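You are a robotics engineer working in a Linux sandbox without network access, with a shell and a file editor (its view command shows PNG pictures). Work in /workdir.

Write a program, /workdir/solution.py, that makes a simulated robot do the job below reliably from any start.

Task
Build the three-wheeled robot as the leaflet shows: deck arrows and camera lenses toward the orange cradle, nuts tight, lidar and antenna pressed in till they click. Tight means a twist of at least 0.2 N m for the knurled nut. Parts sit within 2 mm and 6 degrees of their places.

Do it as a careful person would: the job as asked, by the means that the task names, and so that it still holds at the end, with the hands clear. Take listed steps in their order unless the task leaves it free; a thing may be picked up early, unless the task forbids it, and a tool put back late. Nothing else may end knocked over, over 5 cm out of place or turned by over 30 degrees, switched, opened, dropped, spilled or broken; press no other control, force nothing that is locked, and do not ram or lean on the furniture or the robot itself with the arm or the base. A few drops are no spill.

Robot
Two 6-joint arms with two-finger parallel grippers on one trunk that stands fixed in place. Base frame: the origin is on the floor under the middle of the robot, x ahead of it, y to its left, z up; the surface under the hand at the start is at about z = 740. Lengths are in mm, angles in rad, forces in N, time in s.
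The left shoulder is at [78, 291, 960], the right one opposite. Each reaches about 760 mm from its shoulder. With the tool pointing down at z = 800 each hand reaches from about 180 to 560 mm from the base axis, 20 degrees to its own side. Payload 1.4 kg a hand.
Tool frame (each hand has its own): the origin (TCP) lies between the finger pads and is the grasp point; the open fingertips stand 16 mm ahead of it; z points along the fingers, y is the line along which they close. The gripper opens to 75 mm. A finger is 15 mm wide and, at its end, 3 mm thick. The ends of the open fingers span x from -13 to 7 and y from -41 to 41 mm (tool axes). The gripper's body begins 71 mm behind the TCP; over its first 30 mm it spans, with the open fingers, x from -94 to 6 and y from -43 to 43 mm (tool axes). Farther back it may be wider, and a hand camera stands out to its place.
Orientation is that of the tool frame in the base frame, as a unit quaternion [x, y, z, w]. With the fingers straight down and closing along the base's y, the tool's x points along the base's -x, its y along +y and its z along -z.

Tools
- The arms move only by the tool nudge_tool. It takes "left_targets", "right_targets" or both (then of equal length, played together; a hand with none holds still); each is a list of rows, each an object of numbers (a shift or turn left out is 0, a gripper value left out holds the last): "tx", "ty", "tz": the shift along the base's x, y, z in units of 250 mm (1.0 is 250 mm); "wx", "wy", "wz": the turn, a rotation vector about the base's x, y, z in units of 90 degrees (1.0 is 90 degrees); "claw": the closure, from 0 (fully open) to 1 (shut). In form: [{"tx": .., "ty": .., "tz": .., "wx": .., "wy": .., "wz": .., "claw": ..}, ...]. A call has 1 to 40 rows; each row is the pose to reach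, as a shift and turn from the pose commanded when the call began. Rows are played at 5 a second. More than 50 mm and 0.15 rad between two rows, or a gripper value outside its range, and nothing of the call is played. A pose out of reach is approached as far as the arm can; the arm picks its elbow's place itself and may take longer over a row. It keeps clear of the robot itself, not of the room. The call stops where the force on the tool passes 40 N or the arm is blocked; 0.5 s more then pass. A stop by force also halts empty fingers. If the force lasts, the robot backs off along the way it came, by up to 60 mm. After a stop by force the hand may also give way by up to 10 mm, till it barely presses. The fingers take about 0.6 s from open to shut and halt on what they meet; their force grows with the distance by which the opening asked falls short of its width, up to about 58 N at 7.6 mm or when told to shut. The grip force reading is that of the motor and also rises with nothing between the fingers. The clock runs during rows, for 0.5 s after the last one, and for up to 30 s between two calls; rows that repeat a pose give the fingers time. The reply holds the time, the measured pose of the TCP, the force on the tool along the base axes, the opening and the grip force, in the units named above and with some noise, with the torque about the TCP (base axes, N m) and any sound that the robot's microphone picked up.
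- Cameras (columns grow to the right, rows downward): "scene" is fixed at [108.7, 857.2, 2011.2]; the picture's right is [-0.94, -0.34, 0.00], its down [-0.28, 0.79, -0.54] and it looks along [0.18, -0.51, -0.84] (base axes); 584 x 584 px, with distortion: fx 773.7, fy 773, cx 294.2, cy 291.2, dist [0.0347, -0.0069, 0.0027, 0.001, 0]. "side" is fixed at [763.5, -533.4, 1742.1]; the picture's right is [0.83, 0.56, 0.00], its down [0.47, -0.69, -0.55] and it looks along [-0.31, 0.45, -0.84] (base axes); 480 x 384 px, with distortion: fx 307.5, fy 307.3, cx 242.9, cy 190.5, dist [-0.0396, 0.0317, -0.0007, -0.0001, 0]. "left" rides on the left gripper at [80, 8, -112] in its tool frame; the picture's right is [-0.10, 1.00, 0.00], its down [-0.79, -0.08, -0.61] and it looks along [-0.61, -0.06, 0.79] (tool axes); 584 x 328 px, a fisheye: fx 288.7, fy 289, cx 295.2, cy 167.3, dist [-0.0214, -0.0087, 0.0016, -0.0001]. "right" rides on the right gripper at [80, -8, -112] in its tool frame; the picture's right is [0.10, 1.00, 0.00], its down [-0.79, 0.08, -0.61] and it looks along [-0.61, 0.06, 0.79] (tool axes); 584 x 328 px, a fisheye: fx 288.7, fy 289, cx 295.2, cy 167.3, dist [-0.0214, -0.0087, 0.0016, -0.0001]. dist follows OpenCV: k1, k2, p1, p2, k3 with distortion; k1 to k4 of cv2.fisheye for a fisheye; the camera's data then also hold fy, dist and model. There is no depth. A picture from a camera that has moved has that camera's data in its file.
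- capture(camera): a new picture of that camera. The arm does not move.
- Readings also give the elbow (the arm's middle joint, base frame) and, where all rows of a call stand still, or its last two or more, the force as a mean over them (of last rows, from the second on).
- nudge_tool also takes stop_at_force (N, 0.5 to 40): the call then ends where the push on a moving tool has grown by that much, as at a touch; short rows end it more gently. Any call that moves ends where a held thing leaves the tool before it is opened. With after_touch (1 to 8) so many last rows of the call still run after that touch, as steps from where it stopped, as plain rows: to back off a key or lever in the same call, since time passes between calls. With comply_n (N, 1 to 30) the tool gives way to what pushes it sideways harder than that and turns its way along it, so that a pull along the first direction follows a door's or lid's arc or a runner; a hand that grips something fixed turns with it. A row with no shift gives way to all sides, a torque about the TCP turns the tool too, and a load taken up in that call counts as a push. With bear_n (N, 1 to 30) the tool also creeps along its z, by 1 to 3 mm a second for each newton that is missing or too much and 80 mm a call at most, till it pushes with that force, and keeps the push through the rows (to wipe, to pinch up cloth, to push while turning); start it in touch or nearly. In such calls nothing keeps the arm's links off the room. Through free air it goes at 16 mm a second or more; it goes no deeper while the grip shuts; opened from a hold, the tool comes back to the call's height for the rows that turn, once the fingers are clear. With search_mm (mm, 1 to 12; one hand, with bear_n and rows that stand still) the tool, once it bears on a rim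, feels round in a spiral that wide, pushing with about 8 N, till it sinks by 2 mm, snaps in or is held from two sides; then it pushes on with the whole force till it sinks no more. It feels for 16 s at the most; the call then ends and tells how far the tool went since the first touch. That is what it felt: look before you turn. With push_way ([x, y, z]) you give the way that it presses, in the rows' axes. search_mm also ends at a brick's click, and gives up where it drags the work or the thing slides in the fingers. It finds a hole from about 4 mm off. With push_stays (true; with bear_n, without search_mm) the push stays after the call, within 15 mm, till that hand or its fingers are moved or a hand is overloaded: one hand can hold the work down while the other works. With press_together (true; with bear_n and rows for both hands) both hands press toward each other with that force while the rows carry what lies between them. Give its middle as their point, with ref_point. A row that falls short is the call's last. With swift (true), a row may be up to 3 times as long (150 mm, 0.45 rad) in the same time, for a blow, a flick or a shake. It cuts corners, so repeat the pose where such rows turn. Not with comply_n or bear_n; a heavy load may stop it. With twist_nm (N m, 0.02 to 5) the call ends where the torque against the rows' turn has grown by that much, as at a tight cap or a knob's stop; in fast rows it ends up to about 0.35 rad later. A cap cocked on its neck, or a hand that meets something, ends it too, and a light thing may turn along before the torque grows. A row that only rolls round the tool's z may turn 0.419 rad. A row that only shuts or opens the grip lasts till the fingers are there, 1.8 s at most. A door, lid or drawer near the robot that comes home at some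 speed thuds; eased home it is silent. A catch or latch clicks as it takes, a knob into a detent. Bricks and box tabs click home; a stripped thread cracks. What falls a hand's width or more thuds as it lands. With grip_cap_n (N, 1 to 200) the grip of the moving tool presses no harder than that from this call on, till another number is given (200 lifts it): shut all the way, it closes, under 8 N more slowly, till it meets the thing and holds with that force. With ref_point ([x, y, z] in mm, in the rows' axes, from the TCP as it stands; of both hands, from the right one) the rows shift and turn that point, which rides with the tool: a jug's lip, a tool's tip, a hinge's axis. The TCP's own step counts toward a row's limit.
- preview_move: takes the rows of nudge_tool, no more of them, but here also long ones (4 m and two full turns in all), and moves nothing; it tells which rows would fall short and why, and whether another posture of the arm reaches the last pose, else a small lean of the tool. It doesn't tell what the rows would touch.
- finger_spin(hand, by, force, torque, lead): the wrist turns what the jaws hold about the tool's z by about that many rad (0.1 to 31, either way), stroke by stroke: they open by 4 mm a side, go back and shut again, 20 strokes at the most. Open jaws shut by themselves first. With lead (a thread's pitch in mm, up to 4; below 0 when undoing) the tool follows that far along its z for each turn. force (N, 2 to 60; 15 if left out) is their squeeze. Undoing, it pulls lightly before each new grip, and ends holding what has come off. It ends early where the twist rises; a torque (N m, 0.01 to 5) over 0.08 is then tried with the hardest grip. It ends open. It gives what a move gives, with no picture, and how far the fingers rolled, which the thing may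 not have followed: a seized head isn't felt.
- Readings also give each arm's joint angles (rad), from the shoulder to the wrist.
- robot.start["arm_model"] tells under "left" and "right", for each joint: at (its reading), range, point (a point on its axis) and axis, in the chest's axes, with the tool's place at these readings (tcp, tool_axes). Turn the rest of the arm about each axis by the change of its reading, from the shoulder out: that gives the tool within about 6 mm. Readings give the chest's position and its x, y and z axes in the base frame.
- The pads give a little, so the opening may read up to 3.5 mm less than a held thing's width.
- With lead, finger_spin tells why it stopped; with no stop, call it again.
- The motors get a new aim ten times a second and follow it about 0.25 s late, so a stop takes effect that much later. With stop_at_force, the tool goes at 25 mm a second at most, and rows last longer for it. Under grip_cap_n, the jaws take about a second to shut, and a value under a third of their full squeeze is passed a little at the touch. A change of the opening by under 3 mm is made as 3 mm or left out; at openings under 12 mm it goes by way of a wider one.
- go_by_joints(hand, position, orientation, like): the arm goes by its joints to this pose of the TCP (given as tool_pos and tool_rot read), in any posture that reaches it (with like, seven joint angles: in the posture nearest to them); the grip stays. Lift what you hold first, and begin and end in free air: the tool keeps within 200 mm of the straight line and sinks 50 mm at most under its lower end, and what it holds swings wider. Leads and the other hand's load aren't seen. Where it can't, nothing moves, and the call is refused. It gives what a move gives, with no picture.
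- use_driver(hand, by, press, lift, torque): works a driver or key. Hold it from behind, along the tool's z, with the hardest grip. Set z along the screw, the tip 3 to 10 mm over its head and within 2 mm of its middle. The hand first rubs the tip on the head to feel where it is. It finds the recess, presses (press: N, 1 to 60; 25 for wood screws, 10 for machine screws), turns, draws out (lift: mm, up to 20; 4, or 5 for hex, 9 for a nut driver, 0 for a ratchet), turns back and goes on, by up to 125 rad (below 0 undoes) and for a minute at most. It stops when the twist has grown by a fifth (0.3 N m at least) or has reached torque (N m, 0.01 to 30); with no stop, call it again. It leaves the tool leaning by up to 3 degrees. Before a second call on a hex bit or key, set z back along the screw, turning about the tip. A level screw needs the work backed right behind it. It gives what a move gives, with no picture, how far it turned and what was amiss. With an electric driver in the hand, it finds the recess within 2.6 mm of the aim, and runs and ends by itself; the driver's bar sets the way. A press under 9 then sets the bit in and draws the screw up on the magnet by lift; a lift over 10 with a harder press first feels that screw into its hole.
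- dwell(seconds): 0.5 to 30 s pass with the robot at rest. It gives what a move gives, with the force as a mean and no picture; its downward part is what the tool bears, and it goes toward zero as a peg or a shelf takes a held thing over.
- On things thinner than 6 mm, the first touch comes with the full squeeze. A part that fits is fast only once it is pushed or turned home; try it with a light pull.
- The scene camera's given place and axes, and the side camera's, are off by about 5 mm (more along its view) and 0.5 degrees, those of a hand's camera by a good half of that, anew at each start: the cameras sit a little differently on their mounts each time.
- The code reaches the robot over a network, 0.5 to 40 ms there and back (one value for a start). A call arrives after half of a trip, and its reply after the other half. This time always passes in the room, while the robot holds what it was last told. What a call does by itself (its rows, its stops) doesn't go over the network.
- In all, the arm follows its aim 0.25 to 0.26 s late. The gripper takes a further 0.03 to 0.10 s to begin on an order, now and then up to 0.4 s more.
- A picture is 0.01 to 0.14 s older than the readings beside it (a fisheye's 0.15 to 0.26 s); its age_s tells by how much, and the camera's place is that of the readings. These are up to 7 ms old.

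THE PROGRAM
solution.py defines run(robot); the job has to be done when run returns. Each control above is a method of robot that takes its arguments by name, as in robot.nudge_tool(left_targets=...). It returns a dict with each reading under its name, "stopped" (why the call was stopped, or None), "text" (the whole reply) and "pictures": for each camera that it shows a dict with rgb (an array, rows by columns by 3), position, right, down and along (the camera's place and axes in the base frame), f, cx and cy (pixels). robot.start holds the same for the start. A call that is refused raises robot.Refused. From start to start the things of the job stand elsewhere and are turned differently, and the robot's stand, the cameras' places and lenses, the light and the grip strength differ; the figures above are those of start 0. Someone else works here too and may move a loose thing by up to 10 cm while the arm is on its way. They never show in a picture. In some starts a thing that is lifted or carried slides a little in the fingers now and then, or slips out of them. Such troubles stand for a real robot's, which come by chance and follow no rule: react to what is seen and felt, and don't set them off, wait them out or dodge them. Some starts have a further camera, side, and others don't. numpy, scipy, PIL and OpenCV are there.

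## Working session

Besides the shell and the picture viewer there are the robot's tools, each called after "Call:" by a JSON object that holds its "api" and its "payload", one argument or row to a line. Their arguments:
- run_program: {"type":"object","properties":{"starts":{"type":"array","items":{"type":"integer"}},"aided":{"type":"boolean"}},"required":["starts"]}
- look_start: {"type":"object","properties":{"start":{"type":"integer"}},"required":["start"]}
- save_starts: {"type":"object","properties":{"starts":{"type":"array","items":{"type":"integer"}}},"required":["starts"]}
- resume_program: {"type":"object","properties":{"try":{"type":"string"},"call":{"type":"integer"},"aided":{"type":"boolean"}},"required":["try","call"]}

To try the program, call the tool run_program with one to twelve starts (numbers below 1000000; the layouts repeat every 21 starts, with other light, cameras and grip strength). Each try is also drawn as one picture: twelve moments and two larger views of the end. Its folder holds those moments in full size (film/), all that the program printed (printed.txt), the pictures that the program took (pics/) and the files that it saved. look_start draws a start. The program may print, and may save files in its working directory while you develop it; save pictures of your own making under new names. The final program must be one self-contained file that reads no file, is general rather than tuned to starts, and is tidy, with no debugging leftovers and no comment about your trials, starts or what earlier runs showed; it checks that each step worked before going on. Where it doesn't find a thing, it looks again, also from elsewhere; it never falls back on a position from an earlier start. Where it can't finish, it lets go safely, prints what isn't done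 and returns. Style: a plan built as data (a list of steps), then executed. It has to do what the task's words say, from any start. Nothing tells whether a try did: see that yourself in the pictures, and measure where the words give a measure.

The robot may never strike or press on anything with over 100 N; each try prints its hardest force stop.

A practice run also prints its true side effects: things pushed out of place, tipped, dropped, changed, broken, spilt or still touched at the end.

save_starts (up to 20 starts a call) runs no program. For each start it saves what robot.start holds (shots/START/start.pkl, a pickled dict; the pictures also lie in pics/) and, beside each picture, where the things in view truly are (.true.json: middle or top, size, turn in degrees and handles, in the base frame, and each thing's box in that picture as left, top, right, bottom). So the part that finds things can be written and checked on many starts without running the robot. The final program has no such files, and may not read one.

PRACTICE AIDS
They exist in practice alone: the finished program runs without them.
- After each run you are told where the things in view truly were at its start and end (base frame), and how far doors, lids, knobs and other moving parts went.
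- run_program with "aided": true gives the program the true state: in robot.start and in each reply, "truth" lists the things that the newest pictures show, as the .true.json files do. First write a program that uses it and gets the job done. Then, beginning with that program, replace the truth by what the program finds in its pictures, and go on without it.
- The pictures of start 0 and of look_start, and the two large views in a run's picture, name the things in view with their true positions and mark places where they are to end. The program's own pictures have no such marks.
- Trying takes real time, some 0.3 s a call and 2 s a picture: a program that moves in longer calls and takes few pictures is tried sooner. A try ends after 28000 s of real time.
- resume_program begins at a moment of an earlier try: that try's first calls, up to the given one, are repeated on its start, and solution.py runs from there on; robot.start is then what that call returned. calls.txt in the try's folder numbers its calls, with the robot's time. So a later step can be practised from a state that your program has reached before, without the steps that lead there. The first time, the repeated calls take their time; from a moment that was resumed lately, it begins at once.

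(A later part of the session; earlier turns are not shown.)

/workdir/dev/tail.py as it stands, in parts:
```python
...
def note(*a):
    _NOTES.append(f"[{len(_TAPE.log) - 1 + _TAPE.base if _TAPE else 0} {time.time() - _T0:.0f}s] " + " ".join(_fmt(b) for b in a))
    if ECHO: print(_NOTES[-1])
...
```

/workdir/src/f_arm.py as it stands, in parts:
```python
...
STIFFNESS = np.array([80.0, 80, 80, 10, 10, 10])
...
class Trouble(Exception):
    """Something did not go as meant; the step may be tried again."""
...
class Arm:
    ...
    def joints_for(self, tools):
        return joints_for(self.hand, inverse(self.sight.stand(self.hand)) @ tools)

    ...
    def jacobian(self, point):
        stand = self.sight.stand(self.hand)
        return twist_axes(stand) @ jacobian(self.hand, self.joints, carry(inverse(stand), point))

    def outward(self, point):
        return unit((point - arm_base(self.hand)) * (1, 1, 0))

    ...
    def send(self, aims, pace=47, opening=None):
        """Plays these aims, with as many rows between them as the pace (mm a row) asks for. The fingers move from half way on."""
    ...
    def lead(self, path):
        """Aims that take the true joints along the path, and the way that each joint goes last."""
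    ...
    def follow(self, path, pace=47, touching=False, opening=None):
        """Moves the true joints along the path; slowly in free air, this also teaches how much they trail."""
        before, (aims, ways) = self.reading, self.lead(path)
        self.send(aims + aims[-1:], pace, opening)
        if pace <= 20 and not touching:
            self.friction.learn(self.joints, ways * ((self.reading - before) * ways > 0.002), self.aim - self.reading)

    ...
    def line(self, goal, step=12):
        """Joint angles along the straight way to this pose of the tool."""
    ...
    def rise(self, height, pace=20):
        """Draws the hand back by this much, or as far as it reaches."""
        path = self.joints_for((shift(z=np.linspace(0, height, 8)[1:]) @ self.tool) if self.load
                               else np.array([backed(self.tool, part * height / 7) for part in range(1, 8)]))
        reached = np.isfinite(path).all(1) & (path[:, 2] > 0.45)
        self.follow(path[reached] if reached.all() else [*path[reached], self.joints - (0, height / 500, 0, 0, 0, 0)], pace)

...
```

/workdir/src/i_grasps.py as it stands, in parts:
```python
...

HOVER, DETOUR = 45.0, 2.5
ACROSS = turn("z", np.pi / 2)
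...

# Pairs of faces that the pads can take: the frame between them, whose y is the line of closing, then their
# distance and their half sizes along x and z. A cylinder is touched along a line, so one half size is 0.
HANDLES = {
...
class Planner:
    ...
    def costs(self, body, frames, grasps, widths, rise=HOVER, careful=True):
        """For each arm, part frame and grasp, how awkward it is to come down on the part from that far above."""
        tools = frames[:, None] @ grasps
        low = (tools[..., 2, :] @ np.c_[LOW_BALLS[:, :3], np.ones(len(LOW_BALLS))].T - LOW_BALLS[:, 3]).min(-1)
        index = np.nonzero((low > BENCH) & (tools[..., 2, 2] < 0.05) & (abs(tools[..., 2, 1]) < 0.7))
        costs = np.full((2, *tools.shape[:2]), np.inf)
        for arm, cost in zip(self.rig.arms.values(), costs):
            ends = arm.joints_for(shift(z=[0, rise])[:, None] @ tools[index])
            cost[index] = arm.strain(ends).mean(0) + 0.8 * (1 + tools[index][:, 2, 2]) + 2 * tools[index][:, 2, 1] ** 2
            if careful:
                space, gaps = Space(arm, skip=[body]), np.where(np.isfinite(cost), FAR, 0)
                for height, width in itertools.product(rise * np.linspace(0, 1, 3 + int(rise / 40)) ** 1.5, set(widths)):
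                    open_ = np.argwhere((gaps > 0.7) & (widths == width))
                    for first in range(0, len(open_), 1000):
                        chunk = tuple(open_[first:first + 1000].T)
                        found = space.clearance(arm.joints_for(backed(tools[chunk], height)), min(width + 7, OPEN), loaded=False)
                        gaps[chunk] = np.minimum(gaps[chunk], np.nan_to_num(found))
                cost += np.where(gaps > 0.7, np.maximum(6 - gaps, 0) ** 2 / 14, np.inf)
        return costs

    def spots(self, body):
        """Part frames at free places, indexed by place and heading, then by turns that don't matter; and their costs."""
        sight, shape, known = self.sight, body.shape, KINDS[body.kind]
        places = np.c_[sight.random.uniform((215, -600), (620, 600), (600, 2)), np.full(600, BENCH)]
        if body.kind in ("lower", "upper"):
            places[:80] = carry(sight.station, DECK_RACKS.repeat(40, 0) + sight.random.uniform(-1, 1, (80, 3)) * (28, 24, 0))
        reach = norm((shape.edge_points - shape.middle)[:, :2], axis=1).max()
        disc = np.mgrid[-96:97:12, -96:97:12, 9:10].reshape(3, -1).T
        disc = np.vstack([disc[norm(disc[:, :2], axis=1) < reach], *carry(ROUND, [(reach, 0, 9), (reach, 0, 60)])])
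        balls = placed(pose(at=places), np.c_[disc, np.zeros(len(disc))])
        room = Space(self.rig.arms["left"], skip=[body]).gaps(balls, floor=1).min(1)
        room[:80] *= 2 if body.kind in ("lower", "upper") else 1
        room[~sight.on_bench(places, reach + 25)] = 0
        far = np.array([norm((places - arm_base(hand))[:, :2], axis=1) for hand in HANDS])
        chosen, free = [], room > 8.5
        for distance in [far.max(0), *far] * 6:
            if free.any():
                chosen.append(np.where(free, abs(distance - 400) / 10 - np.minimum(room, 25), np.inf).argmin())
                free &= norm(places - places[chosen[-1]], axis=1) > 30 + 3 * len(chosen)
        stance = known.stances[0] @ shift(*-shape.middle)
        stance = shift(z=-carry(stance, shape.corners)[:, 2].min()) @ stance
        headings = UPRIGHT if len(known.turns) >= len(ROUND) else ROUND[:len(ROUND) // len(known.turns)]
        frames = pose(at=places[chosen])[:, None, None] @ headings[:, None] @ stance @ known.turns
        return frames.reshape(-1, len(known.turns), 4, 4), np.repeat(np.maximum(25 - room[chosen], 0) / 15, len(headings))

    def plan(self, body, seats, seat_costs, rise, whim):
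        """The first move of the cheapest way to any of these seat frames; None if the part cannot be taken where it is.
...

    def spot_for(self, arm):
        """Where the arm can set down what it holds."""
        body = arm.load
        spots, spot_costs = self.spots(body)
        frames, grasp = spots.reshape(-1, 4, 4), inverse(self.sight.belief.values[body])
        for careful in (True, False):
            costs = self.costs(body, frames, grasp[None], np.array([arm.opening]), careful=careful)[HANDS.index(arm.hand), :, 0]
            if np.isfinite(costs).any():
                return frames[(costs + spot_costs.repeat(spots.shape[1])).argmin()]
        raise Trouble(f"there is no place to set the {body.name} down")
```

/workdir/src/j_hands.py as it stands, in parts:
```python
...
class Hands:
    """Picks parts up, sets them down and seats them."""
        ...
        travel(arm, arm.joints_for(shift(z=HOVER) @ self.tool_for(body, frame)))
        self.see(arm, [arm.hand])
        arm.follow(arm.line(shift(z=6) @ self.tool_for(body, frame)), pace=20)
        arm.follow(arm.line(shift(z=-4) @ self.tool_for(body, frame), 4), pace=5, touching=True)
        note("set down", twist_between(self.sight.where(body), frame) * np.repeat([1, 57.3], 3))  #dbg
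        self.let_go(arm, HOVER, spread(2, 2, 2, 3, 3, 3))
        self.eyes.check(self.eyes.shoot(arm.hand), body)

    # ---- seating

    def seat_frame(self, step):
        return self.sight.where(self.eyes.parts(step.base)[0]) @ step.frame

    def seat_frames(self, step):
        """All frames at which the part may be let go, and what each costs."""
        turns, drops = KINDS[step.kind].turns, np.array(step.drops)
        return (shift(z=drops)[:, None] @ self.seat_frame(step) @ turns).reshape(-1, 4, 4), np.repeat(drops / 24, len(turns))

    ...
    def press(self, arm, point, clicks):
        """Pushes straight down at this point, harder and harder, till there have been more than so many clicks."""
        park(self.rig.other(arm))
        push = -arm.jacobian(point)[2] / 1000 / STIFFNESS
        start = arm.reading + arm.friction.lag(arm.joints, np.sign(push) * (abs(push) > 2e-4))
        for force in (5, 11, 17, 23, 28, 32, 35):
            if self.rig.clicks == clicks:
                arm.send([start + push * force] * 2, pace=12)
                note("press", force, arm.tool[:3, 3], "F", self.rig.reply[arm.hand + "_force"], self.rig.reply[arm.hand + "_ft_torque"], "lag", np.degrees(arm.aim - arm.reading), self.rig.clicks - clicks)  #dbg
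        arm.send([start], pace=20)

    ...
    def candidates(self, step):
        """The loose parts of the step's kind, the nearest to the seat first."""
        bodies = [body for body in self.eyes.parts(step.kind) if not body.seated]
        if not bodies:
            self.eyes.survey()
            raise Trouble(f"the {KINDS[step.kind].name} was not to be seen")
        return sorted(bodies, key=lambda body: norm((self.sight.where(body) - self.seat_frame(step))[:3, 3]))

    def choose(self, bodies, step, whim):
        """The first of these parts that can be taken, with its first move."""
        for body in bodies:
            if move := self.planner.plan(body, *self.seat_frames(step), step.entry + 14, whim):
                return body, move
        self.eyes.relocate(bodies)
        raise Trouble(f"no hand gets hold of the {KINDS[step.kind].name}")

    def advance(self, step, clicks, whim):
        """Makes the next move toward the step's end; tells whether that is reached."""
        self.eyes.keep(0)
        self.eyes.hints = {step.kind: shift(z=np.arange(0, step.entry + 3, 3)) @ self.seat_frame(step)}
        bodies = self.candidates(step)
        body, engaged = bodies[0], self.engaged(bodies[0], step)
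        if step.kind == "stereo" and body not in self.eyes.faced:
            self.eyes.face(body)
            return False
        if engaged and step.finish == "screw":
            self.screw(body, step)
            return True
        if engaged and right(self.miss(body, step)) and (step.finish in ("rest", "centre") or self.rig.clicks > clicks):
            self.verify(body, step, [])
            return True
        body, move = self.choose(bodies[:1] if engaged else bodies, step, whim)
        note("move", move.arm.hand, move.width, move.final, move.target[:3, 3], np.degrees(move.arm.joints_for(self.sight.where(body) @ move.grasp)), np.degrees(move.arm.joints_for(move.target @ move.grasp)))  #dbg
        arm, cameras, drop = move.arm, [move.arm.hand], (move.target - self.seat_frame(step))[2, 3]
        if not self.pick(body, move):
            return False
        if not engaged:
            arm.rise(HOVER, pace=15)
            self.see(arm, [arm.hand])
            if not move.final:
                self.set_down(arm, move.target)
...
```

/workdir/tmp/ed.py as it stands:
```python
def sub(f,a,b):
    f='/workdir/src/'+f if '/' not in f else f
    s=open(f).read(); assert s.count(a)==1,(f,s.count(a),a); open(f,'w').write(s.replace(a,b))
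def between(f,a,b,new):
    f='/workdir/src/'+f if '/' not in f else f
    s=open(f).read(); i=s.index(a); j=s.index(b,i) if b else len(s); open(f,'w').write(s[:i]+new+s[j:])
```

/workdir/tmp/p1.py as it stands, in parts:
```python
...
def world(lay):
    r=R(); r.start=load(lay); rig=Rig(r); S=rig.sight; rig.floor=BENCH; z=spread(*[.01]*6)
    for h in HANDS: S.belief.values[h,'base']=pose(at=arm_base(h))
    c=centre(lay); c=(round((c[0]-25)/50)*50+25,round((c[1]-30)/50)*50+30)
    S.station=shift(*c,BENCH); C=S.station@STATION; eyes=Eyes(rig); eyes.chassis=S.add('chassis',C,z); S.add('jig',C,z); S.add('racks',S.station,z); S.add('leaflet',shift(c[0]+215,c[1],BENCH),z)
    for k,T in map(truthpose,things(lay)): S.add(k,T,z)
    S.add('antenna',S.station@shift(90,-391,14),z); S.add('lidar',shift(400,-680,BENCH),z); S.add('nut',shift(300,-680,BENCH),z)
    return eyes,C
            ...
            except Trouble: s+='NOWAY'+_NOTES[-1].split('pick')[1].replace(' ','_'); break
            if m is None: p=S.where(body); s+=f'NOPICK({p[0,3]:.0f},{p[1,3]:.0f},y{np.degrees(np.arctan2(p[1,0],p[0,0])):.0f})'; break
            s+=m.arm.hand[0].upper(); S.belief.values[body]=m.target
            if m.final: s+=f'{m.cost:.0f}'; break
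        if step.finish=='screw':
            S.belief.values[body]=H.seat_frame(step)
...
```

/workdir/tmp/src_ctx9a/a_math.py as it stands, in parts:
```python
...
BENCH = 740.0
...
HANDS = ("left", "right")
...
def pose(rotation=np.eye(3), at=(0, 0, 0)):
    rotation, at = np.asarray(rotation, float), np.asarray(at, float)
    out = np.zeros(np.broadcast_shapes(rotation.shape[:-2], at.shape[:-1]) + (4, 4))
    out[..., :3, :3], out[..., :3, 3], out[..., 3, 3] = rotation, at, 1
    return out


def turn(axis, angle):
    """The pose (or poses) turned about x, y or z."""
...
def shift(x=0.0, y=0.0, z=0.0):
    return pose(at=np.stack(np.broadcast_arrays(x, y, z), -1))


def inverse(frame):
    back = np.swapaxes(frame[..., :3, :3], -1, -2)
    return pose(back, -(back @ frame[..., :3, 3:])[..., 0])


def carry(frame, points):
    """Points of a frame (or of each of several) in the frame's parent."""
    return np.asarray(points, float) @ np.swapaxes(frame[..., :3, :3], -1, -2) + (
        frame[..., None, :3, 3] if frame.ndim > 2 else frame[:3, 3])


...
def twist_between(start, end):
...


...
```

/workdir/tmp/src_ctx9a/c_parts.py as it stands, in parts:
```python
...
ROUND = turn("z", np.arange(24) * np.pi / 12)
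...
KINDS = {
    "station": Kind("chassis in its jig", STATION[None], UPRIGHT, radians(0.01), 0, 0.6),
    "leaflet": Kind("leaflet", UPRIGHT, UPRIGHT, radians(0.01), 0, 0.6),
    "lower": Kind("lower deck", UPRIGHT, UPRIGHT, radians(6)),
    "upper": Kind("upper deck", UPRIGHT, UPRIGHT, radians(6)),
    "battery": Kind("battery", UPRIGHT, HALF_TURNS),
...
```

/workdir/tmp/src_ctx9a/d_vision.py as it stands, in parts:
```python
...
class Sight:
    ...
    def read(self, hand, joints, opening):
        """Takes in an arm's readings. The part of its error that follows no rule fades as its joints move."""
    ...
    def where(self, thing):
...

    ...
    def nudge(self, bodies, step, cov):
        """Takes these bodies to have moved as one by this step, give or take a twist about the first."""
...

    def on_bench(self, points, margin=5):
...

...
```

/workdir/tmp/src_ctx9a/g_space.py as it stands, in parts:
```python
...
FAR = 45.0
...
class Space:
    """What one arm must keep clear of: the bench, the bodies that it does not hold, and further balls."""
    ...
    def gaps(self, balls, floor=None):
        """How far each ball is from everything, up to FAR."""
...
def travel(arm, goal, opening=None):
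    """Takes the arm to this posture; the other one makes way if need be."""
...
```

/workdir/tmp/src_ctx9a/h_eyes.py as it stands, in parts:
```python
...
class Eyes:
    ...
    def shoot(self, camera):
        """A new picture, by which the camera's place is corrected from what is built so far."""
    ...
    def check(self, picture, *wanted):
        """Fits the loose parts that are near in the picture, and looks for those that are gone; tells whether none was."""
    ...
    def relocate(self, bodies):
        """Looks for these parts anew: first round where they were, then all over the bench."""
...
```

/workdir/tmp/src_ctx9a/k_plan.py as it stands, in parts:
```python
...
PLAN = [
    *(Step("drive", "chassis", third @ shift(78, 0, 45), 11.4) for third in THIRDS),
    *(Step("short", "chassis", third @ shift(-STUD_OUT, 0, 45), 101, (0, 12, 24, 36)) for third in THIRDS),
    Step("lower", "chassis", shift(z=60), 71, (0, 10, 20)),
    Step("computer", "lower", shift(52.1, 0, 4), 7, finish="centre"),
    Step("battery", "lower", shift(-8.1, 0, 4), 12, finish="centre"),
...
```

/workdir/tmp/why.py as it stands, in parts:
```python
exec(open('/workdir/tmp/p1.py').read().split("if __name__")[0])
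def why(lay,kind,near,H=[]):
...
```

```bash
cd /workdir; sed -n '/^class Search/,$p' src/e_search.py | sed -n '1,175p'; grep -n "def attach" -A32 src/d_vision.py
```

```text
class Search:
    """Looks for bodies in several pictures at once, by trying poses against the colours that are still unexplained."""

    def __init__(self, sight, pictures, hints=None):
        self.sight, self.random, self.hints = sight, sight.random, hints or {}
        self.canvases = [Canvas(sight, picture) for picture in pictures]

    def merit(self, kind, frames, count):
        """Gain of each pose, in which a tilt or a place above the bench counts a little against it, and gain per pixel."""
        gain, area = sum(canvas.gains(SHAPES[kind], frames, count) for canvas in self.canvases)
        lift = self.lift(kind, frames)
        tilt = np.arccos(np.clip(frames[:, 2, :3] @ KINDS[kind].stances[:, 2, :3].T, -1, 1)).min(1)
        doubt = 0.02 * np.minimum(lift, 4) + 0.002 * lift + 0.05 * (tilt / KINDS[kind].tilts) ** 2
        inside = self.sight.on_bench(frames[:, :3, 3], -30)
        return np.where(inside, gain - np.minimum(abs(gain), 10000) * doubt, -np.inf), gain / np.maximum(area, 1)

    @staticmethod
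    def lift(kind, frames):
        return (frames[:, 2, :3] @ SHAPES[kind].corners.T).min(1) + frames[:, 2, 3] - BENCH

    def guesses(self, kind, material, count, stances):
        """Poses that put a point of this material on an unexplained pixel of its colour."""
        shape = SHAPES[kind]
        clues = [canvas.clues(material) for canvas in self.canvases]
        weights = np.concatenate([weight for _, weight in clues]).astype(float)
        if not len(weights):
            return np.zeros((0, 4, 4))
        pick = self.random.choice(len(weights), count, p=weights / weights.sum())
        ways = np.vstack([way for way, _ in clues])[pick]
        origins = np.repeat([canvas.camera[:3, 3] for canvas in self.canvases], [len(way) for way, _ in clues], 0)[pick]
        frames = turn("z", KINDS[kind].swing * self.random.uniform(-1, 1, count)) @ self.random.choice(stances, count)
        raised = self.random.exponential(8 if len(stances) < 4 else 30, count) * (self.random.random(count) < 0.3)
        beneath = np.clip((origins + ways)[:, 2] - BENCH, 0, STUD_TOP) * (self.random.random(count) < 0.5 * bool(self.hints))
        frames[:, 2, 3] = KINDS[kind].raised * np.where(beneath > 12, beneath, raised) - self.lift(kind, frames)
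        ways = unit(ways)
        choices = self.random.choice(np.flatnonzero(shape.skin_materials == material), (count, 4))
        facing = np.einsum("nij,nkj,ni->nk", frames[:, :3, :3], shape.skin_normals[choices], ways)
        points = np.einsum("nij,nj->ni", frames[:, :3, :3], shape.skin[choices[np.arange(count), facing.argmin(1)]])
        run = (frames[:, 2, 3] + points[:, 2] - origins[:, 2]) / np.minimum(ways[:, 2], -0.05)
        frames[:, :2, 3] = (origins + ways * run[:, None] - points)[:, :2]
        return frames

    def shaken(self, kind, frames, size, count):
        """So many poses near each of these, the first being the pose itself."""
        shape, known = SHAPES[kind], KINDS[kind]
        sigma = np.array([shape.radius, shape.radius, 25 * known.raised, 5 * known.tilts, 5 * known.tilts, 1.5]) * size
        twists = self.random.normal(size=(len(frames), count, 6)) * sigma * (self.random.random((len(frames), count, 6)) < 0.6)
        twists[:, 0] = 0
        twists, frames = twists.reshape(-1, 6), frames.repeat(count, 0)
        out = self.turned(kind, frames, spin(twists[:, 3:]))
        out[:, :3, 3] += twists[:, :3]
        lift = self.lift(kind, out)
        out[:, 2, 3] -= np.where((lift < 0) | (self.random.random(len(out)) < 0.2) & twists.any(1), lift, 0)
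        return out

    @staticmethod
    def turned(kind, frames, rotations):
        middle = SHAPES[kind].middle
        turned = rotations @ frames[..., :3, :3]
        return pose(turned, frames[..., :3, 3] + (frames[..., :3, :3] - turned) @ middle)

    def refined(self, kind, frames, rounds):
        for keep, size, count in rounds:
            tried = self.shaken(kind, frames[:keep], size, 28)
            merit = self.merit(kind, tried, count)[0].reshape(-1, 28)
            frames = tried.reshape(-1, 28, 4, 4)[np.arange(len(merit)), merit.argmax(1)][np.argsort(-merit.max(1))]
        return frames

    def distinct(self, kind, frames, apart, angle, count):
        """The first few of these poses that differ from all before them in place or, turns that don't matter aside, in angle."""
        chosen = frames[:1]
        for frame in frames[1:]:
            likeness = np.einsum("nij,kij->nk", chosen[:, :3, :3], (frame @ KINDS[kind].turns)[:, :3, :3]).max(1)
            near = norm(chosen[:, :3, 3] - frame[:3, 3], axis=1) < apart
            if len(chosen) < count and not (near & (likeness > 1 + 2 * np.cos(angle))).any():
                chosen = np.concatenate([chosen, frame[None]])
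        return chosen

    def candidates(self, kind, tumbled=False, barred=()):
        """The likeliest few poses of one more body of this kind, each with its gain in all and per pixel."""
        known, radius = KINDS[kind], SHAPES[kind].radius
        stances, areas = np.concatenate([known.stances, TUMBLES]) if tumbled else known.stances, SHAPES[kind].material_areas
        materials = np.flatnonzero((areas > 0.08 * areas.max()) & (np.arange(len(areas)) != MATERIAL["unknown"]))
        frames = np.concatenate([*(self.guesses(kind, material, 1400 // len(materials), stances) for material in materials),
                                 self.hints.get(kind, np.zeros((0, 4, 4)))])
        for place in barred:
            frames = frames[norm(frames[:, :3, 3] - place, axis=1) > 1.5 * radius]
        if not len(frames):
            return []
        frames = self.distinct(kind, frames[np.argsort(-self.merit(kind, frames, 48)[0])[:300]], radius, 0.9, 18)
        frames = self.refined(kind, frames, [(18, 0.25, 64), (14, 0.15, 96)])
        frames = self.refined(kind, self.distinct(kind, frames, radius / 2, 0.4, 6), [(6, 0.1, 128), (6, 0.05, 200)])
        if len(known.turns) < len(ROUND):
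            turns, first = turn("z", np.linspace(-1, 1, 90) * known.swing), frames[0, :3, :3]
            around = np.concatenate([self.turned(kind, frames[:1], axes @ turns[:, :3, :3] @ axes.T) for axes in (np.eye(3), first)])
            around = around[np.argsort(-self.merit(kind, around, 400)[0])]
            frames = np.concatenate([frames[:4], self.distinct(kind, around, radius, 0.4, 4)])
        frames = self.refined(kind, frames, [(8, 0.06, 300), (6, 0.04, 400)])
        frames = self.refined(kind, self.distinct(kind, frames, radius / 2, 0.4, 4), [(4, 0.025, 400), (4, 0.015, 400)])
        return [found for found in zip(frames, *self.merit(kind, frames, 700)) if found[1] > 40 and found[2] > 0.1]

    def fitted(self, kind, frame, most):
        """Adds a body and fits it to the pictures that show it best; gives it with the share of its edges that they show."""
        known, size = KINDS[kind], 2 + SHAPES[kind].radius / 40
        tilt = np.degrees(known.tilts)
        body = self.sight.add(kind, frame, spread(size, size, 0.1 + 3 * known.raised, tilt, tilt, 4))
        areas = np.array([canvas.gains(body.shape, frame[None], 100)[1, 0] for canvas in self.canvases])
        shares = [self.sight.fit(self.canvases[k].picture, body, 0.33) for k in np.argsort(-areas)[:most] if areas[k] > 15]
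        shares = [share for share in shares if share is not None]
        return body, sum(shares) / (len(shares) + 0.2)

    def find(self, kind):
        """Adds the body of this kind whose colours and edges are likeliest to the belief; None if there is no likely one."""
        sight, barred = self.sight, []
        for attempt in range(3):
            tried = []
            for frame, gain, per_pixel in self.candidates(kind, attempt == 1, barred if attempt == 2 else ()):
                before = sight.belief.copy()
                body, share = self.fitted(kind, frame, 4)
                tried.append((share + 0.1 * np.log(gain), share, sight.where(body)))
                note("  candidate", kind, frame[:3, 3], gain, per_pixel, share)  #dbg
                barred.append(frame[:3, 3])
                sight.forget(body)
                sight.belief = before
                if share > 0.66:
                    break
            _, share, frame = max(tried, key=lambda trial: trial[0], default=(0, 0, None))
            if share > 0.36:
                body, _ = self.fitted(kind, frame, 8)
                for canvas in self.canvases:
                    canvas.paint(sight, body)
                return body
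        return None
290:    def attach(self, body, hand, grasp):
291-        """The pads centre a part and turn it square to them; along them it stays as it was."""
292-        slip = twist_between(np.eye(4), inverse(self.tool(hand)) @ self.where(body) @ grasp) * (1, 0, 1, 0, 1, 0)
293-        body.hand = hand
294-        self.belief.put(body, twisted(np.eye(4), slip) @ inverse(grasp), np.zeros((6, 6)))
295-        self.loosen_grip(body, spread(1.2, 0.4, 1.2, 1.5, 2, 1.5))
296-
297-    def loosen_grip(self, body, cov):
298-        lever = twist_at(self.belief.values[body][:3, 3])
299-        self.belief.loosen(body, lever @ cov @ lever.T)
300-
301-    def release(self, body, cov):
302-        frame, parts = self.linked(body)
303-        body.hand = None
304-        self.belief.put(body, frame, cov, parts)
305-
306-    def tie(self, body, base, frame, cov):
307-        """Takes the body to be at this frame, give or take the covariance, and to share the errors of the base."""
308-        base_frame, parts = self.linked(base)
309-        lever = twist_at(frame[:3, 3] - base_frame[:3, 3])
310-        self.belief.put(body, frame, cov, {block: lever @ part for block, part in parts.items()})
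311-
312-    def nudge(self, bodies, step, cov):
313-        """Takes these bodies to have moved as one by this step, give or take a twist about the first."""
314-        origin, levers = self.where(bodies[0])[:3, 3], np.zeros((len(self.belief.cov), 6))
315-        for body in bodies:
316-            levers[self.belief.span(body)] = twist_at(self.where(body)[:3, 3] - origin)
317-            self.belief.values[body] = pose(at=step) @ self.belief.values[body]
318-        self.belief.cov += levers @ cov @ levers.T
319-
320-    def on_bench(self, points, margin=5):
321-        spot = carry(inverse(self.station), points)[..., :2]
322-        return ((spot > BENCH_AREA[0] + margin) & (spot < BENCH_AREA[1] - margin)).all(-1)
```

```bash
cd /workdir; python - <<'EOF'
exec(open('tmp/ed.py').read())
f='src/i_grasps.py'
sub(f,'HOVER, DETOUR = 45.0, 2.5','HOVER, DETOUR, GRAZE = 45.0, 2.5, -2.0')
sub(f,'(low > BENCH)','(low > BENCH + GRAZE)')
sub(f,'np.where(np.isfinite(cost), FAR, 0)','np.where(np.isfinite(cost), FAR, GRAZE)')
sub(f,'open_ = np.argwhere((gaps > 0.7) & (widths == width))','open_ = np.argwhere((gaps > GRAZE) & (widths == width))')
sub(f,'np.nan_to_num(found))','np.nan_to_num(found, nan=GRAZE))')
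sub(f,'cost += np.where(gaps > 0.7, np.maximum(6 - gaps, 0) ** 2 / 14, np.inf)','cost += np.where(gaps > GRAZE, np.maximum(6 - gaps, 0) ** 2 / 14 + 8 * np.maximum(1 - gaps, 0), np.inf)')
sub(f,'''    def spot_for(self, arm):''','''    def haul(self, body):
        """The arm, the pose of its shut fingers on the part's top, and the shift that drags the part to where it can be gripped."""
        frame, grasps, space = self.sight.where(body), self.grasps[body.kind], Space(self.rig.arms["left"], skip=[body])
        skin, middle = carry(frame, body.shape.skin), carry(frame, body.shape.middle)
        top = np.r_[middle[:2], skin[norm((skin - middle)[:, :2], axis=1) < 12, 2].max()]
        ways = carry(ROUND, [(length, 0, 0) for length in (50, 80, 110)]).reshape(-1, 3)
        swept = skin[:150] + (ways[:, None] * np.linspace(0.2, 1, 9)[:, None])[:, :, None]
        room = space.gaps(np.concatenate([swept, np.zeros(swept.shape[:-1] + (1,))], -1), floor=1).min(2)
        ends = (pose(at=ways)[:, None] @ frame @ KINDS[body.kind].turns).reshape(-1, 4, 4)
        picks = (self.costs(body, ends, grasps.tools, grasps.widths, careful=False) + grasps.costs).min((0, 2))
        costs = picks.reshape(len(ways), -1).min(1) + norm(ways, axis=1) / 50 - np.minimum(room.min(1), 8) / 2 - room[:, -1] / 15
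        costs[(room.min(1) < 0) | ~self.sight.on_bench(top + ways, 50)] = np.inf
        for way in ways[np.argsort(costs)[:min(np.isfinite(costs).sum(), 8)]]:
            effort = self.costs(body, pose(at=np.array([top, top + way])), PRESSES, np.zeros(len(PRESSES))).sum(1)
            side, press = np.unravel_index(effort.argmin(), effort.shape)
            if np.isfinite(effort[side, press]):
                return self.rig.arms[HANDS[side]], pose(at=top) @ PRESSES[press], way
        return None

    def spot_for(self, arm):''')
sub(f,'''
# Pairs of faces''','''PRESSES = (ROUND[:, None, None] @ turn("y", np.pi - radians([0, 20, 35, 48, 55, 60, 64]))[:, None]
           @ turn("z", radians([-45, -25, 0, 25, 45])) @ shift(-5, 0, -15)).reshape(-1, 4, 4)

# Pairs of faces''')
f='src/j_hands.py'
sub(f,'''    # ---- seating
''','''    def drag(self, body):
        """Draws a part that no grasp reaches over the bench, with the shut fingertips on its top."""
        if not (haul := self.planner.haul(body)):
            self.eyes.relocate([body])
            raise Trouble(f"no hand gets hold of the {body.name}")
        arm, tool, way = haul
        touch = inverse(self.sight.where(body)) @ tool
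        note("drag", arm.hand, way, np.degrees(arm.joints_for(tool)), np.degrees(arm.joints_for(pose(at=way) @ tool)))  #dbg
        travel(arm, arm.joints_for(shift(z=HOVER) @ tool), 0)
        if self.eyes.check(self.eyes.shoot(arm.hand), body):
            tool = self.sight.where(body) @ touch
            arm.follow(arm.line(shift(z=10) @ tool), pace=20)
            arm.follow(arm.line(shift(z=-3) @ tool, 5), pace=8, touching=True)
            note("touch", twist_between(arm.tool, tool) * np.repeat([1, 57.3], 3))  #dbg
            push = arm.give(arm.tool[:3, 3]) * 4
            arm.send([arm.aim + push], pace=15)
            arm.send([aim + push for aim in arm.lead(arm.line(pose(at=way) @ tool))[0]], pace=15)
            note("dragged", twist_between(arm.tool, pose(at=way) @ tool) * np.repeat([1, 57.3], 3), "F", self.rig.reply[arm.hand + "_force"])  #dbg
            arm.rise(HOVER)
            self.sight.nudge([body], way, np.zeros((6, 6)))
            self.eyes.relocate([body])

    # ---- seating
''')
sub(f,'push = -arm.jacobian(point)[2] / 1000 / STIFFNESS','push = arm.give(point)')
between(f,'    def choose(self','    def advance(self','')
sub(f,'''        body, move = self.choose(bodies[:1] if engaged else bodies, step, whim)
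''','''        for body in bodies[:1] if engaged else bodies:
            if move := self.planner.plan(body, *self.seat_frames(step), step.entry + 14, whim):
                break
        else:
            self.drag(body)
            return False
''')
sub('src/f_arm.py','''    def outward(self, point):''','''    def give(self, point):
        """How far the aims have to lead for each newton with which this point is to push down."""
        return -self.jacobian(point)[2] / 1000 / STIFFNESS

    def outward(self, point):''')
sub('tmp/p1.py',"""if m is None: p=S.where(body); s+=f'NOPICK({p[0,3]:.0f},{p[1,3]:.0f},y{np.degrees(np.arctan2(p[1,0],p[0,0])):.0f})'; break""",
"""if m is None:
                p=S.where(body); h=P.haul(body)
                if h: s+=f'drag{h[0].hand[0]}({h[2][0]:.0f},{h[2][1]:.0f})'; S.belief.values[body]=pose(at=h[2])@p; continue
                s+=f'NOPICK({p[0,3]:.0f},{p[1,3]:.0f},y{np.degrees(np.arctan2(p[1,0],p[0,0])):.0f})'; break""")
EOF
export OMP_NUM_THREADS=1; (python tmp/p1.py 7 9 10 > tmp/pa.txt 2>&1 &  python tmp/p1.py 12 13 18 > tmp/pb.txt 2>&1; wait); cat tmp/pa.txt tmp/pb.txt
```

```text
7 [ 525. -120.] 24s dr:R1 dr:NOWAY_0.23_seat_0.63 dr:LR2 sh:R1 sh:R1 sh:R0 lo:LR3 co:L4 ba:R1 lo:R2 lo:R0 lo:R0 up:R2 nu:R2s120 nu:R2s210 nu:R2s210 an:R1 li:R0 st:R1
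9 [575.  30.] 23s dr:L1 dr:RR5 dr:L4 sh:L1 sh:R1 sh:R1 lo:L5 co:dragl(-48,-13)LL3 ba:L5 lo:L1 lo:L0 lo:R0 up:R2 nu:L31s45 nu:L3s135 nu:R2s120 an:R1 li:R1 st:R1
10 [525.  80.] 25s dr:LL1 dr:L3 dr:L1 sh:L1 sh:R1 sh:R1 lo:LL1 co:L4 ba:dragl(-50,0)LL1 lo:L1 lo:L0 lo:R20 up:R2 nu:L2s105 nu:L2s210 nu:R2s150 an:R1 li:R1 st:R1
12 [375.  30.] 43s dr:RR1 dr:L1 dr:L1 sh:L1 sh:R1 sh:R5 lo:L4 co:L2 ba:L2 lo:R0 lo:R0 lo:R0 up:R2 nu:R2s210 nu:L2s210 nu:R2s210 an:R0 li:R0 st:R2
13 [525.  80.] 24s dr:L1 dr:LL3 dr:L1 sh:L1 sh:R1 sh:R1 lo:L4 co:dragl(-43,-25)L4 ba:L1 lo:L0 lo:L0 lo:R1 up:R2 nu:L2s105 nu:L3s210 nu:R2s150 an:R1 li:R1 st:dragr(-43,-25)RL1
18 [475. -70.] 31s dr:L1 dr:R3 dr:LL3 sh:R1 sh:R1 sh:R1 lo:L5 co:dragl(-57,57)LR2 ba:L1 lo:R0 lo:R0 lo:R0 up:R2 nu:R3s135 nu:R2s210 nu:R2s210 an:R0 li:R0 st:R0
```

```bash
cd /workdir; cat > tmp/p3.py <<'EOF'
exec(open('/workdir/tmp/p1.py').read().split("if __name__")[0])
lay,K=int(sys.argv[1]),int(sys.argv[2])
eyes,C=world(lay); rig=eyes.rig; S=rig.sight; H=Hands(eyes); P=H.planner
for step in PLAN[:K]:
    b=H.candidates(step)[0]; S.belief.values[b]=H.seat_frame(step); b.seated=True
step=PLAN[K]
for body in H.candidates(step):
    G=P.grasps[body.kind]; turns=KINDS[body.kind].turns; seats,sc=H.seat_frames(step)
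    picks=P.costs(body,S.where(body)@turns,G.tools,G.widths); puts=P.costs(body,seats,G.tools,G.widths,step.entry+14)
    print(S.where(body)[:3,3],'picks',np.isfinite(picks).sum((1,2)),picks.min((1,2)),'puts',np.isfinite(puts).sum((1,2)),puts.min((1,2)),'direct',(picks.min(1)+puts.min(1)+G.costs).min(1))
    sp,c=P.spots(body); print(sp[::len(sp)//len(set(sp[:,0,2,3].round(0)).__class__(map(tuple,(sp[:,0]@shift(*body.shape.middle))[:,:2,3].round()))),0,:2,3].round().tolist())
    for t in range(3):
        _NOTES.clear()
        try: m=P.plan(body,seats,sc,step.entry+14,0); print(_NOTES[-1], m and (m.arm.hand,m.final,m.target[:3,3]))
        except Trouble as e: print(_NOTES[-1],e)
EOF
export OMP_NUM_THREADS=1; python tmp/p3.py 7 1 2>&1 | cut -c1-420; python tmp/p3.py 9 13 2>&1 | cut -c1-300 | head -5
```

```text
[385. 155. 771.] picks [390 212] [0.   0.09] puts [  0 201] [ inf 0.01] direct [inf inf]
[[408.0, 409.0], [431.0, -380.0]]
[0 3s] plan drive direct inf best 4.78 pick 0.23 seat 0.63 ('left', np.False_, array([476.44,  31.44, 761.81]))
[0 3s] plan drive direct inf best 4.60 pick 0.23 seat 0.63 ('right', np.False_, array([ 426.34, -383.14,  761.81]))
[0 3s] plan drive direct inf best inf pick 0.23 seat 0.63 no grasp takes the drive unit to its place
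[540.6  375.18 762.14] picks [242   0] [0.01  inf] puts [  0 201] [ inf 0.01] direct [inf inf]
[[470.0, 101.0], [536.0, 365.0], [386.0, 403.0], [558.0, 405.0], [613.0, 399.0]]
[0 4s] plan drive direct inf best inf pick 0.30 seat 0.63 no grasp takes the drive unit to its place
[0 4s] plan drive direct inf best inf pick 0.30 seat 0.63 no grasp takes the drive unit to its place
[0 4s] plan drive direct inf best inf pick 0.30 seat 0.63 no grasp takes the drive unit to its place
[736.  122.  739.5] picks [1 0] [28.83   inf] puts [121  75] [0.23 0.31] direct [31.21   inf]
[[380.0, -18.0], [397.0, 509.0], [424.0, -461.0], [381.0, 23.0], [435.0, 149.0], [460.0, -342.0], [411.0, -62.0], [406.0, 92.0], [401.0, -525.0], [466.0, -67.0], [404.0, 464.0], [428.0, -421.0], [450.0, -154.0], [398.0, 549.0], [495.0, -386.0], [550.0, -109.0], [492.0, 345.0], [526.0, -256.0]]
[0 3s] plan nut direct 31.49 best 31.49 pick 30.90 seat 1.73 ('left', np.True_, array([641. ,  30. , 864.7]))
[0 3s] plan nut direct 31.49 best 31.49 pick 30.90 seat 1.73 ('left', np.True_, array([641. ,  30. , 864.7]))
[0 3s] plan nut direct 31.49 best 31.49 pick 30.90 seat 1.73 ('left', np.True_, array([641. ,  30. , 864.7]))
```

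```bash
cd /workdir; python - <<'EOF'
exec(open('tmp/ed.py').read())
f='src/i_grasps.py'
sub(f,'''        places = np.c_[sight.random.uniform((215, -600), (620, 600), (600, 2)), np.full(600, BENCH)]
''','''        places = np.mgrid[215:620:13, -600:600:13, BENCH:BENCH + 1].reshape(3, -1).T + np.r_[sight.random.uniform(0, 13, 2), 0]
''')
sub(f,'chosen, free = [], room > 8.5','chosen, free = [], room > 6.5')
EOF
export OMP_NUM_THREADS=1; python tmp/p3.py 7 1 2>&1 | cut -c1-420; (python tmp/p1.py 0 1 2 3 4 5 6 7 8 9 10 > tmp/pa.txt 2>&1 &  python tmp/p1.py 11 12 13 14 15 16 17 18 19 20 > tmp/pb.txt 2>&1; wait); cat tmp/pa.txt tmp/pb.txt
```

```text
[385. 155. 771.] picks [390 212] [0.   0.09] puts [  0 201] [ inf 0.01] direct [inf inf]
[[474.0, 23.0], [422.0, 413.0], [435.0, -393.0], [474.0, 114.0], [383.0, 413.0], [630.0, -3.0]]
[0 3s] plan drive direct inf best 4.74 pick 0.23 seat 0.63 ('right', np.False_, array([ 424.24, -385.82,  761.81]))
[0 3s] plan drive direct inf best 4.72 pick 0.23 seat 0.63 ('right', np.False_, array([ 431.22, -393.75,  761.81]))
[0 4s] plan drive direct inf best 4.79 pick 0.23 seat 0.63 ('right', np.False_, array([ 429.76, -394.92,  761.81]))
[540.6  375.18 762.14] picks [242   0] [0.01  inf] puts [  0 201] [ inf 0.01] direct [inf inf]
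[[478.0, 25.0], [452.0, 415.0], [439.0, -404.0], [478.0, 116.0], [413.0, 415.0], [374.0, -586.0], [374.0, 389.0], [491.0, 402.0], [426.0, -365.0], [634.0, -1.0], [543.0, 363.0], [491.0, -599.0], [608.0, 376.0], [569.0, -599.0]]
[0 5s] plan drive direct inf best 4.46 pick 0.30 seat 0.63 ('left', np.False_, array([471.34,  23.63, 761.81]))
[0 5s] plan drive direct inf best 4.66 pick 0.30 seat 0.63 ('left', np.False_, array([473.38,  27.04, 761.81]))
[0 5s] plan drive direct inf best 4.65 pick 0.30 seat 0.63 ('left', np.False_, array([465.25,  18.56, 761.81]))
0 [425. -20.] 39s dr:L1 dr:L2 dr:L1 sh:R1 sh:R0 sh:R1 lo:L4 co:L3 ba:L1 lo:R2 lo:R0 lo:R0 up:R2 nu:R2s150 nu:R2s210 nu:R2s210 an:R0 li:R0 st:R0
1 [525.  30.] 26s dr:L1 dr:LL3 dr:L5 sh:L1 sh:R1 sh:R1 lo:LL2 co:L4 ba:L1 lo:L1 lo:L0 lo:R0 up:R2 nu:L3s90 nu:R3s210 nu:R2s150 an:R1 li:R1 st:R1
2 [525. -20.] 33s dr:L1 dr:LL3 dr:L3 sh:L1 sh:L1 sh:R1 lo:L3 co:LR2 ba:L1 lo:R1 lo:R1 lo:R0 up:R2 nu:R3s90 nu:R2s150 nu:R2s210 an:R1 li:R1 st:R1
3 [475.  30.] 29s dr:R1 dr:LL2 dr:L1 sh:L1 sh:L1 sh:R1 lo:L1 co:L4 ba:LL1 lo:R1 lo:R0 lo:R0 up:R2 nu:L2s120 nu:R2s210 nu:R2s210 an:R0 li:R1 st:R1
4 [475. -70.] 29s dr:L1 dr:LL3 dr:L3 sh:L1 sh:R1 sh:R1 lo:L2 co:L4 ba:L1 lo:R0 lo:R0 lo:R3 up:R2 nu:R2s135 nu:R2s210 nu:R2s210 an:R0 li:R0 st:R0
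5 [525. -20.] 24s dr:L1 dr:LL3 dr:L5 sh:L1 sh:R1 sh:R1 lo:L4 co:L2 ba:LR1 lo:R1 lo:L0 lo:R0 up:R2 nu:R4s90 nu:R2s150 nu:R2s210 an:R1 li:R1 st:R1
6 [475.  30.] 34s dr:L1 dr:LL2 dr:L1 sh:L1 sh:L1 sh:L1 lo:L5 co:L3 ba:L1 lo:R1 lo:R0 lo:R0 up:R2 nu:L2s120 nu:R2s210 nu:R2s210 an:R0 li:R1 st:R2
7 [ 525. -120.] 25s dr:R1 dr:RR1 dr:LR2 sh:R1 sh:R1 sh:R0 lo:LR3 co:L4 ba:R1 lo:R2 lo:R0 lo:R0 up:R2 nu:R2s120 nu:R2s210 nu:R2s210 an:R1 li:R0 st:R1
8 [475.  30.] 30s dr:L1 dr:L2 dr:L1 sh:L1 sh:R1 sh:R1 lo:L5 co:L2 ba:L1 lo:L0 lo:R0 lo:R0 up:R2 nu:L2s120 nu:R3s210 nu:R2s210 an:R0 li:R1 st:R1
9 [575.  30.] 21s dr:L1 dr:RR5 dr:L4 sh:L1 sh:R1 sh:R1 lo:L5 co:dragl(-48,-13)LL3 ba:L5 lo:L1 lo:L0 lo:R0 up:R2 nu:L31s45 nu:L3s135 nu:R2s120 an:R1 li:R1 st:R1
10 [525.  80.] 23s dr:LL1 dr:L3 dr:L1 sh:L1 sh:R1 sh:R1 lo:LL1 co:L4 ba:dragl(-50,0)LL1 lo:L1 lo:L0 lo:R20 up:R2 nu:L2s105 nu:L2s210 nu:R2s150 an:R1 li:R1 st:R1
11 [425. -20.] 35s dr:L1 dr:LR1 dr:L1 sh:R1 sh:R1 sh:R1 lo:L1 co:L3 ba:L1 lo:R0 lo:R0 lo:R0 up:R2 nu:R2s150 nu:R2s210 nu:R2s210 an:R0 li:R0 st:R0
12 [375.  30.] 46s dr:RR1 dr:L1 dr:L1 sh:L1 sh:R1 sh:R5 lo:L4 co:L2 ba:L2 lo:R0 lo:R0 lo:R0 up:R2 nu:R2s210 nu:L2s210 nu:R2s210 an:R0 li:R0 st:R2
13 [525.  80.] 25s dr:L1 dr:LL3 dr:L1 sh:L1 sh:R1 sh:R1 lo:L4 co:dragl(-43,-25)L4 ba:L1 lo:L0 lo:L0 lo:R1 up:R2 nu:L2s105 nu:L3s210 nu:R2s150 an:R1 li:R1 st:dragr(-43,-25)RL1
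14 [425. -20.] 36s dr:L1 dr:L3 dr:L1 sh:R1 sh:R0 sh:R1 lo:L1 co:L2 ba:L1 lo:R0 lo:R0 lo:R0 up:R2 nu:R3s150 nu:R2s210 nu:R2s210 an:R0 li:R0 st:R0
15 [525.  80.] 27s dr:LL1 dr:LL3 dr:L1 sh:L1 sh:L0 sh:R1 lo:L1 co:L2 ba:L1 lo:R1 lo:R1 lo:R0 up:R2 nu:L2s105 nu:L2s210 nu:R2s150 an:R1 li:R1 st:R2
16 [425. -20.] 42s dr:L1 dr:L2 dr:L1 sh:R1 sh:R1 sh:R1 lo:L1 co:L3 ba:L1 lo:R0 lo:R0 lo:R0 up:R2 nu:R2s150 nu:R2s210 nu:R2s210 an:R0 li:R0 st:RR0
17 [425.  80.] 36s dr:L1 dr:LL1 dr:L1 sh:L1 sh:R1 sh:R1 lo:L1 co:L2 ba:L4 lo:L0 lo:L0 lo:L3 up:R2 nu:R2s210 nu:R2s210 nu:R2s210 an:R0 li:R1 st:R1
18 [475. -70.] 33s dr:L1 dr:R3 dr:LR2 sh:R1 sh:R1 sh:R1 lo:L5 co:dragl(-57,57)LR2 ba:L1 lo:R0 lo:R0 lo:R0 up:R2 nu:R3s135 nu:R2s210 nu:R2s210 an:R0 li:R0 st:R0
19 [425.  80.] 40s dr:L1 dr:LL1 dr:L1 sh:L1 sh:L1 sh:R1 lo:L1 co:LL2 ba:L1 lo:R0 lo:L0 lo:R0 up:R2 nu:L2s210 nu:R2s210 nu:R2s210 an:R0 li:R1 st:R2
20 [575.  30.] 23s dr:R1 dr:LR6 dr:L4 sh:L1 sh:L1 sh:R1 lo:L5 co:LL3 ba:LL5 lo:L1 lo:L0 lo:R0 up:R2 nu:R3s45 nu:R3s135 nu:R2s120 an:R1 li:R1 st:R1
```

```bash
cd /workdir; grep -l "" runs/0{18,19,2}*/notes.txt | xargs grep -H "TEXT" | grep -v "029_start16.*\[[0-9]\{4\} " | cut -c1-170 | head -30; W=190 ./n 029 "checkpoint\|plan " | awk -F'[[ ]' '$2>=417 && $2<=429 || $2>=503 && $2<=515'; for r in 018 019 020 021 022 027 028; do ./n $r "rub\| see" | grep -A12 "STEP 8" | grep "down\|centre\|verify" ; done
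```

```text
runs/019_start14/notes.txt:[518 525s] TEXT (stops so far: 1, the hardest at 103 N)
runs/019_start14/notes.txt:[519 526s] TEXT (stops so far: 1, the hardest at 103 N)
runs/019_start14/notes.txt:[521 527s] TEXT (stops so far: 1, the hardest at 103 N)
runs/019_start14/notes.txt:[522 528s] TEXT (stops so far: 1, the hardest at 103 N)
runs/019_start14/notes.txt:[524 529s] TEXT (stops so far: 1, the hardest at 103 N)
runs/019_start14/notes.txt:[525 530s] TEXT (stops so far: 1, the hardest at 103 N)
runs/019_start14/notes.txt:[526 530s] TEXT (stops so far: 1, the hardest at 103 N)
runs/019_start14/notes.txt:[527 531s] TEXT (stops so far: 1, the hardest at 103 N)
runs/019_start14/notes.txt:[528 533s] TEXT (stops so far: 1, the hardest at 103 N)
runs/019_start14/notes.txt:[529 533s] TEXT (stops so far: 1, the hardest at 103 N)
runs/019_start14/notes.txt:[531 538s] TEXT (stops so far: 1, the hardest at 103 N)
runs/019_start14/notes.txt:[532 539s] TEXT (stops so far: 1, the hardest at 103 N)
runs/019_start14/notes.txt:[534 542s] TEXT (left hand out of reach, approached as far as the arm can: row 10 (row 10: joint 4 at its end (1 is at the shoulder); short by 
runs/019_start14/notes.txt:[535 545s] TEXT (stops so far: 1, the hardest at 103 N)
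runs/019_start14/notes.txt:[536 547s] TEXT (stops so far: 1, the hardest at 103 N)
runs/019_start14/notes.txt:[538 552s] TEXT (stops so far: 1, the hardest at 103 N)
runs/019_start14/notes.txt:[539 554s] TEXT (stops so far: 1, the hardest at 103 N)
runs/019_start14/notes.txt:[540 556s] TEXT (stops so far: 1, the hardest at 103 N)
runs/019_start14/notes.txt:[541 558s] TEXT (stops so far: 1, the hardest at 103 N)
runs/019_start14/notes.txt:[542 562s] TEXT (stops so far: 1, the hardest at 103 N)
runs/019_start14/notes.txt:[543 564s] TEXT (stops so far: 1, the hardest at 103 N)
runs/019_start14/notes.txt:[544 567s] TEXT (stops so far: 1, the hardest at 103 N)
runs/019_start14/notes.txt:[545 570s] TEXT (stops so far: 1, the hardest at 103 N)
runs/019_start14/notes.txt:[546 573s] TEXT (stops so far: 1, the hardest at 103 N)
runs/019_start14/notes.txt:[547 576s] TEXT (stops so far: 1, the hardest at 103 N)
runs/019_start14/notes.txt:[548 580s] TEXT (stops so far: 1, the hardest at 103 N)
runs/019_start14/notes.txt:[549 583s] TEXT (stops so far: 1, the hardest at 103 N)
runs/019_start14/notes.txt:[550 588s] TEXT (stops so far: 1, the hardest at 103 N)
runs/019_start14/notes.txt:[551 593s] TEXT (stops so far: 1, the hardest at 103 N)
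runs/019_start14/notes.txt:[552 597s] TEXT (stops so far: 1, the hardest at 103 N)
[417 916s] approach [-2.25 -0.28 5.1 1.4 2.99 -0.16] lean [ 1.44 2.94 -0. ]
[418 919s] rub 0 [-1.61 1.76 -0.04 1.7 3.37 0.09] swing 7 lag [ 0.61 0.83 0.44 -0.45 0.05 0.02]
[419 924s] rub 1 [-1.57 -0.01 -0.24 1.79 3.43 -0.12] swing 7.00 lag [-0.63 1.36 0.68 -0.72 0.06 0.03]
[420 930s] rub 2 [-1.59 2.16 -0.37 1.8 3.44 0.08] swing 8.49 lag [ 0.76 1.58 0.5 -0.73 0.07 -0.03]
[421 937s] rub 3 [-1.35 -0.2 -0.09 1.91 3.26 -0.2 ] swing 9.82 lag [-0.82 1.62 0.37 -0.71 0.34 0.02]
[422 944s] rub 4 [-0.8 3.22 -0.25 1.83 3.49 0.25] swing 11.07 lag [ 0.94 1.1 1.09 -1.23 0.06 0.02]
[423 950s] rub 5 [-0.45 -1.38 -2.11 2.25 3.08 -0.45] swing 11.90 lag [-0.77 1.53 0.63 -0.8 0.75 0.02]
[424 958s] rub 6 [-0.86 2.02 -8.47 1.66 4.05 0.27] swing 12.26 lag [ 1.02 1.2 0.05 -0.2 -0.45 0.03]
[425 967s] down [ 0.31 0.53 -8.83 -0.13 -0.4 -0.01] 3.17 to 0.00
[426 976s] rub 0 [ -0.35 1.9 -10.2 -0.06 -0.23 0.09] swing 7 lag [ 0.41 1.51 -0.13 0.08 -0.04 -0.11]
[429 982s] see (0.76 0.60) 0.21 0.68
[429 982s] see (0.58 0.74) 0.22 0.65
[429 982s] see (0.77 0.58) 0.31 0.67
[429 982s] see (0.58 0.74) 0.29 0.65
[429 983s] see (0.76 0.57) 0.29 0.66
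[429 983s] see (0.55 0.74) 0.24 0.64
[429 983s] centre [-0.42 -0.64 -2.7 0.04 0.1 0.01]
[503 1139s] pick miss [ 0.46 -1.06 0.49 0.06 -0.16 0.05] above 17.55 opening 51.30
[505 1143s] gripped 35.50 35.30 57.20
[506 1148s] down [ 0.3 -0.51 -10.4 -0.16 0.09 -0.3 ] 1.60 to 0.00
[508 1152s] see (0.73) 1.30 0.70
[508 1152s] see (0.73) 1.54 0.69
[508 1152s] see (0.73) 1.57 0.69
[508 1152s] centre [-0.78 -1.39 -2.76 -0.04 -0.11 0.16]
[510 1162s] centred [-0.6 -0.23 -0.39 0.2 0.05 0.26]
[515 1170s] verify 0.84 [-0.64 -0.46 -0.54 0.12 -0.53 0.07] 0.85 [-0.74 -0.98 -0.98 -0.07 -0.41 0.05]
[515 1170s] === STEP 9 long
[515 1175s] move right 14 True [489.91 -21.56 828.9 ] [ 53.21 22.5 133.63 3.07 -7. -13.19] [34.97 54.13 60.82 51.47 16.35 48.13]
[377 407s] down [ 0.22 -0.48 -11.37 -0.16 0.65 -0.03] 0.63 to -0.00
[383 415s] verify (0.69 0.59) [-0.43 0.38 -0.25 0.31 0.25 0.34]
```

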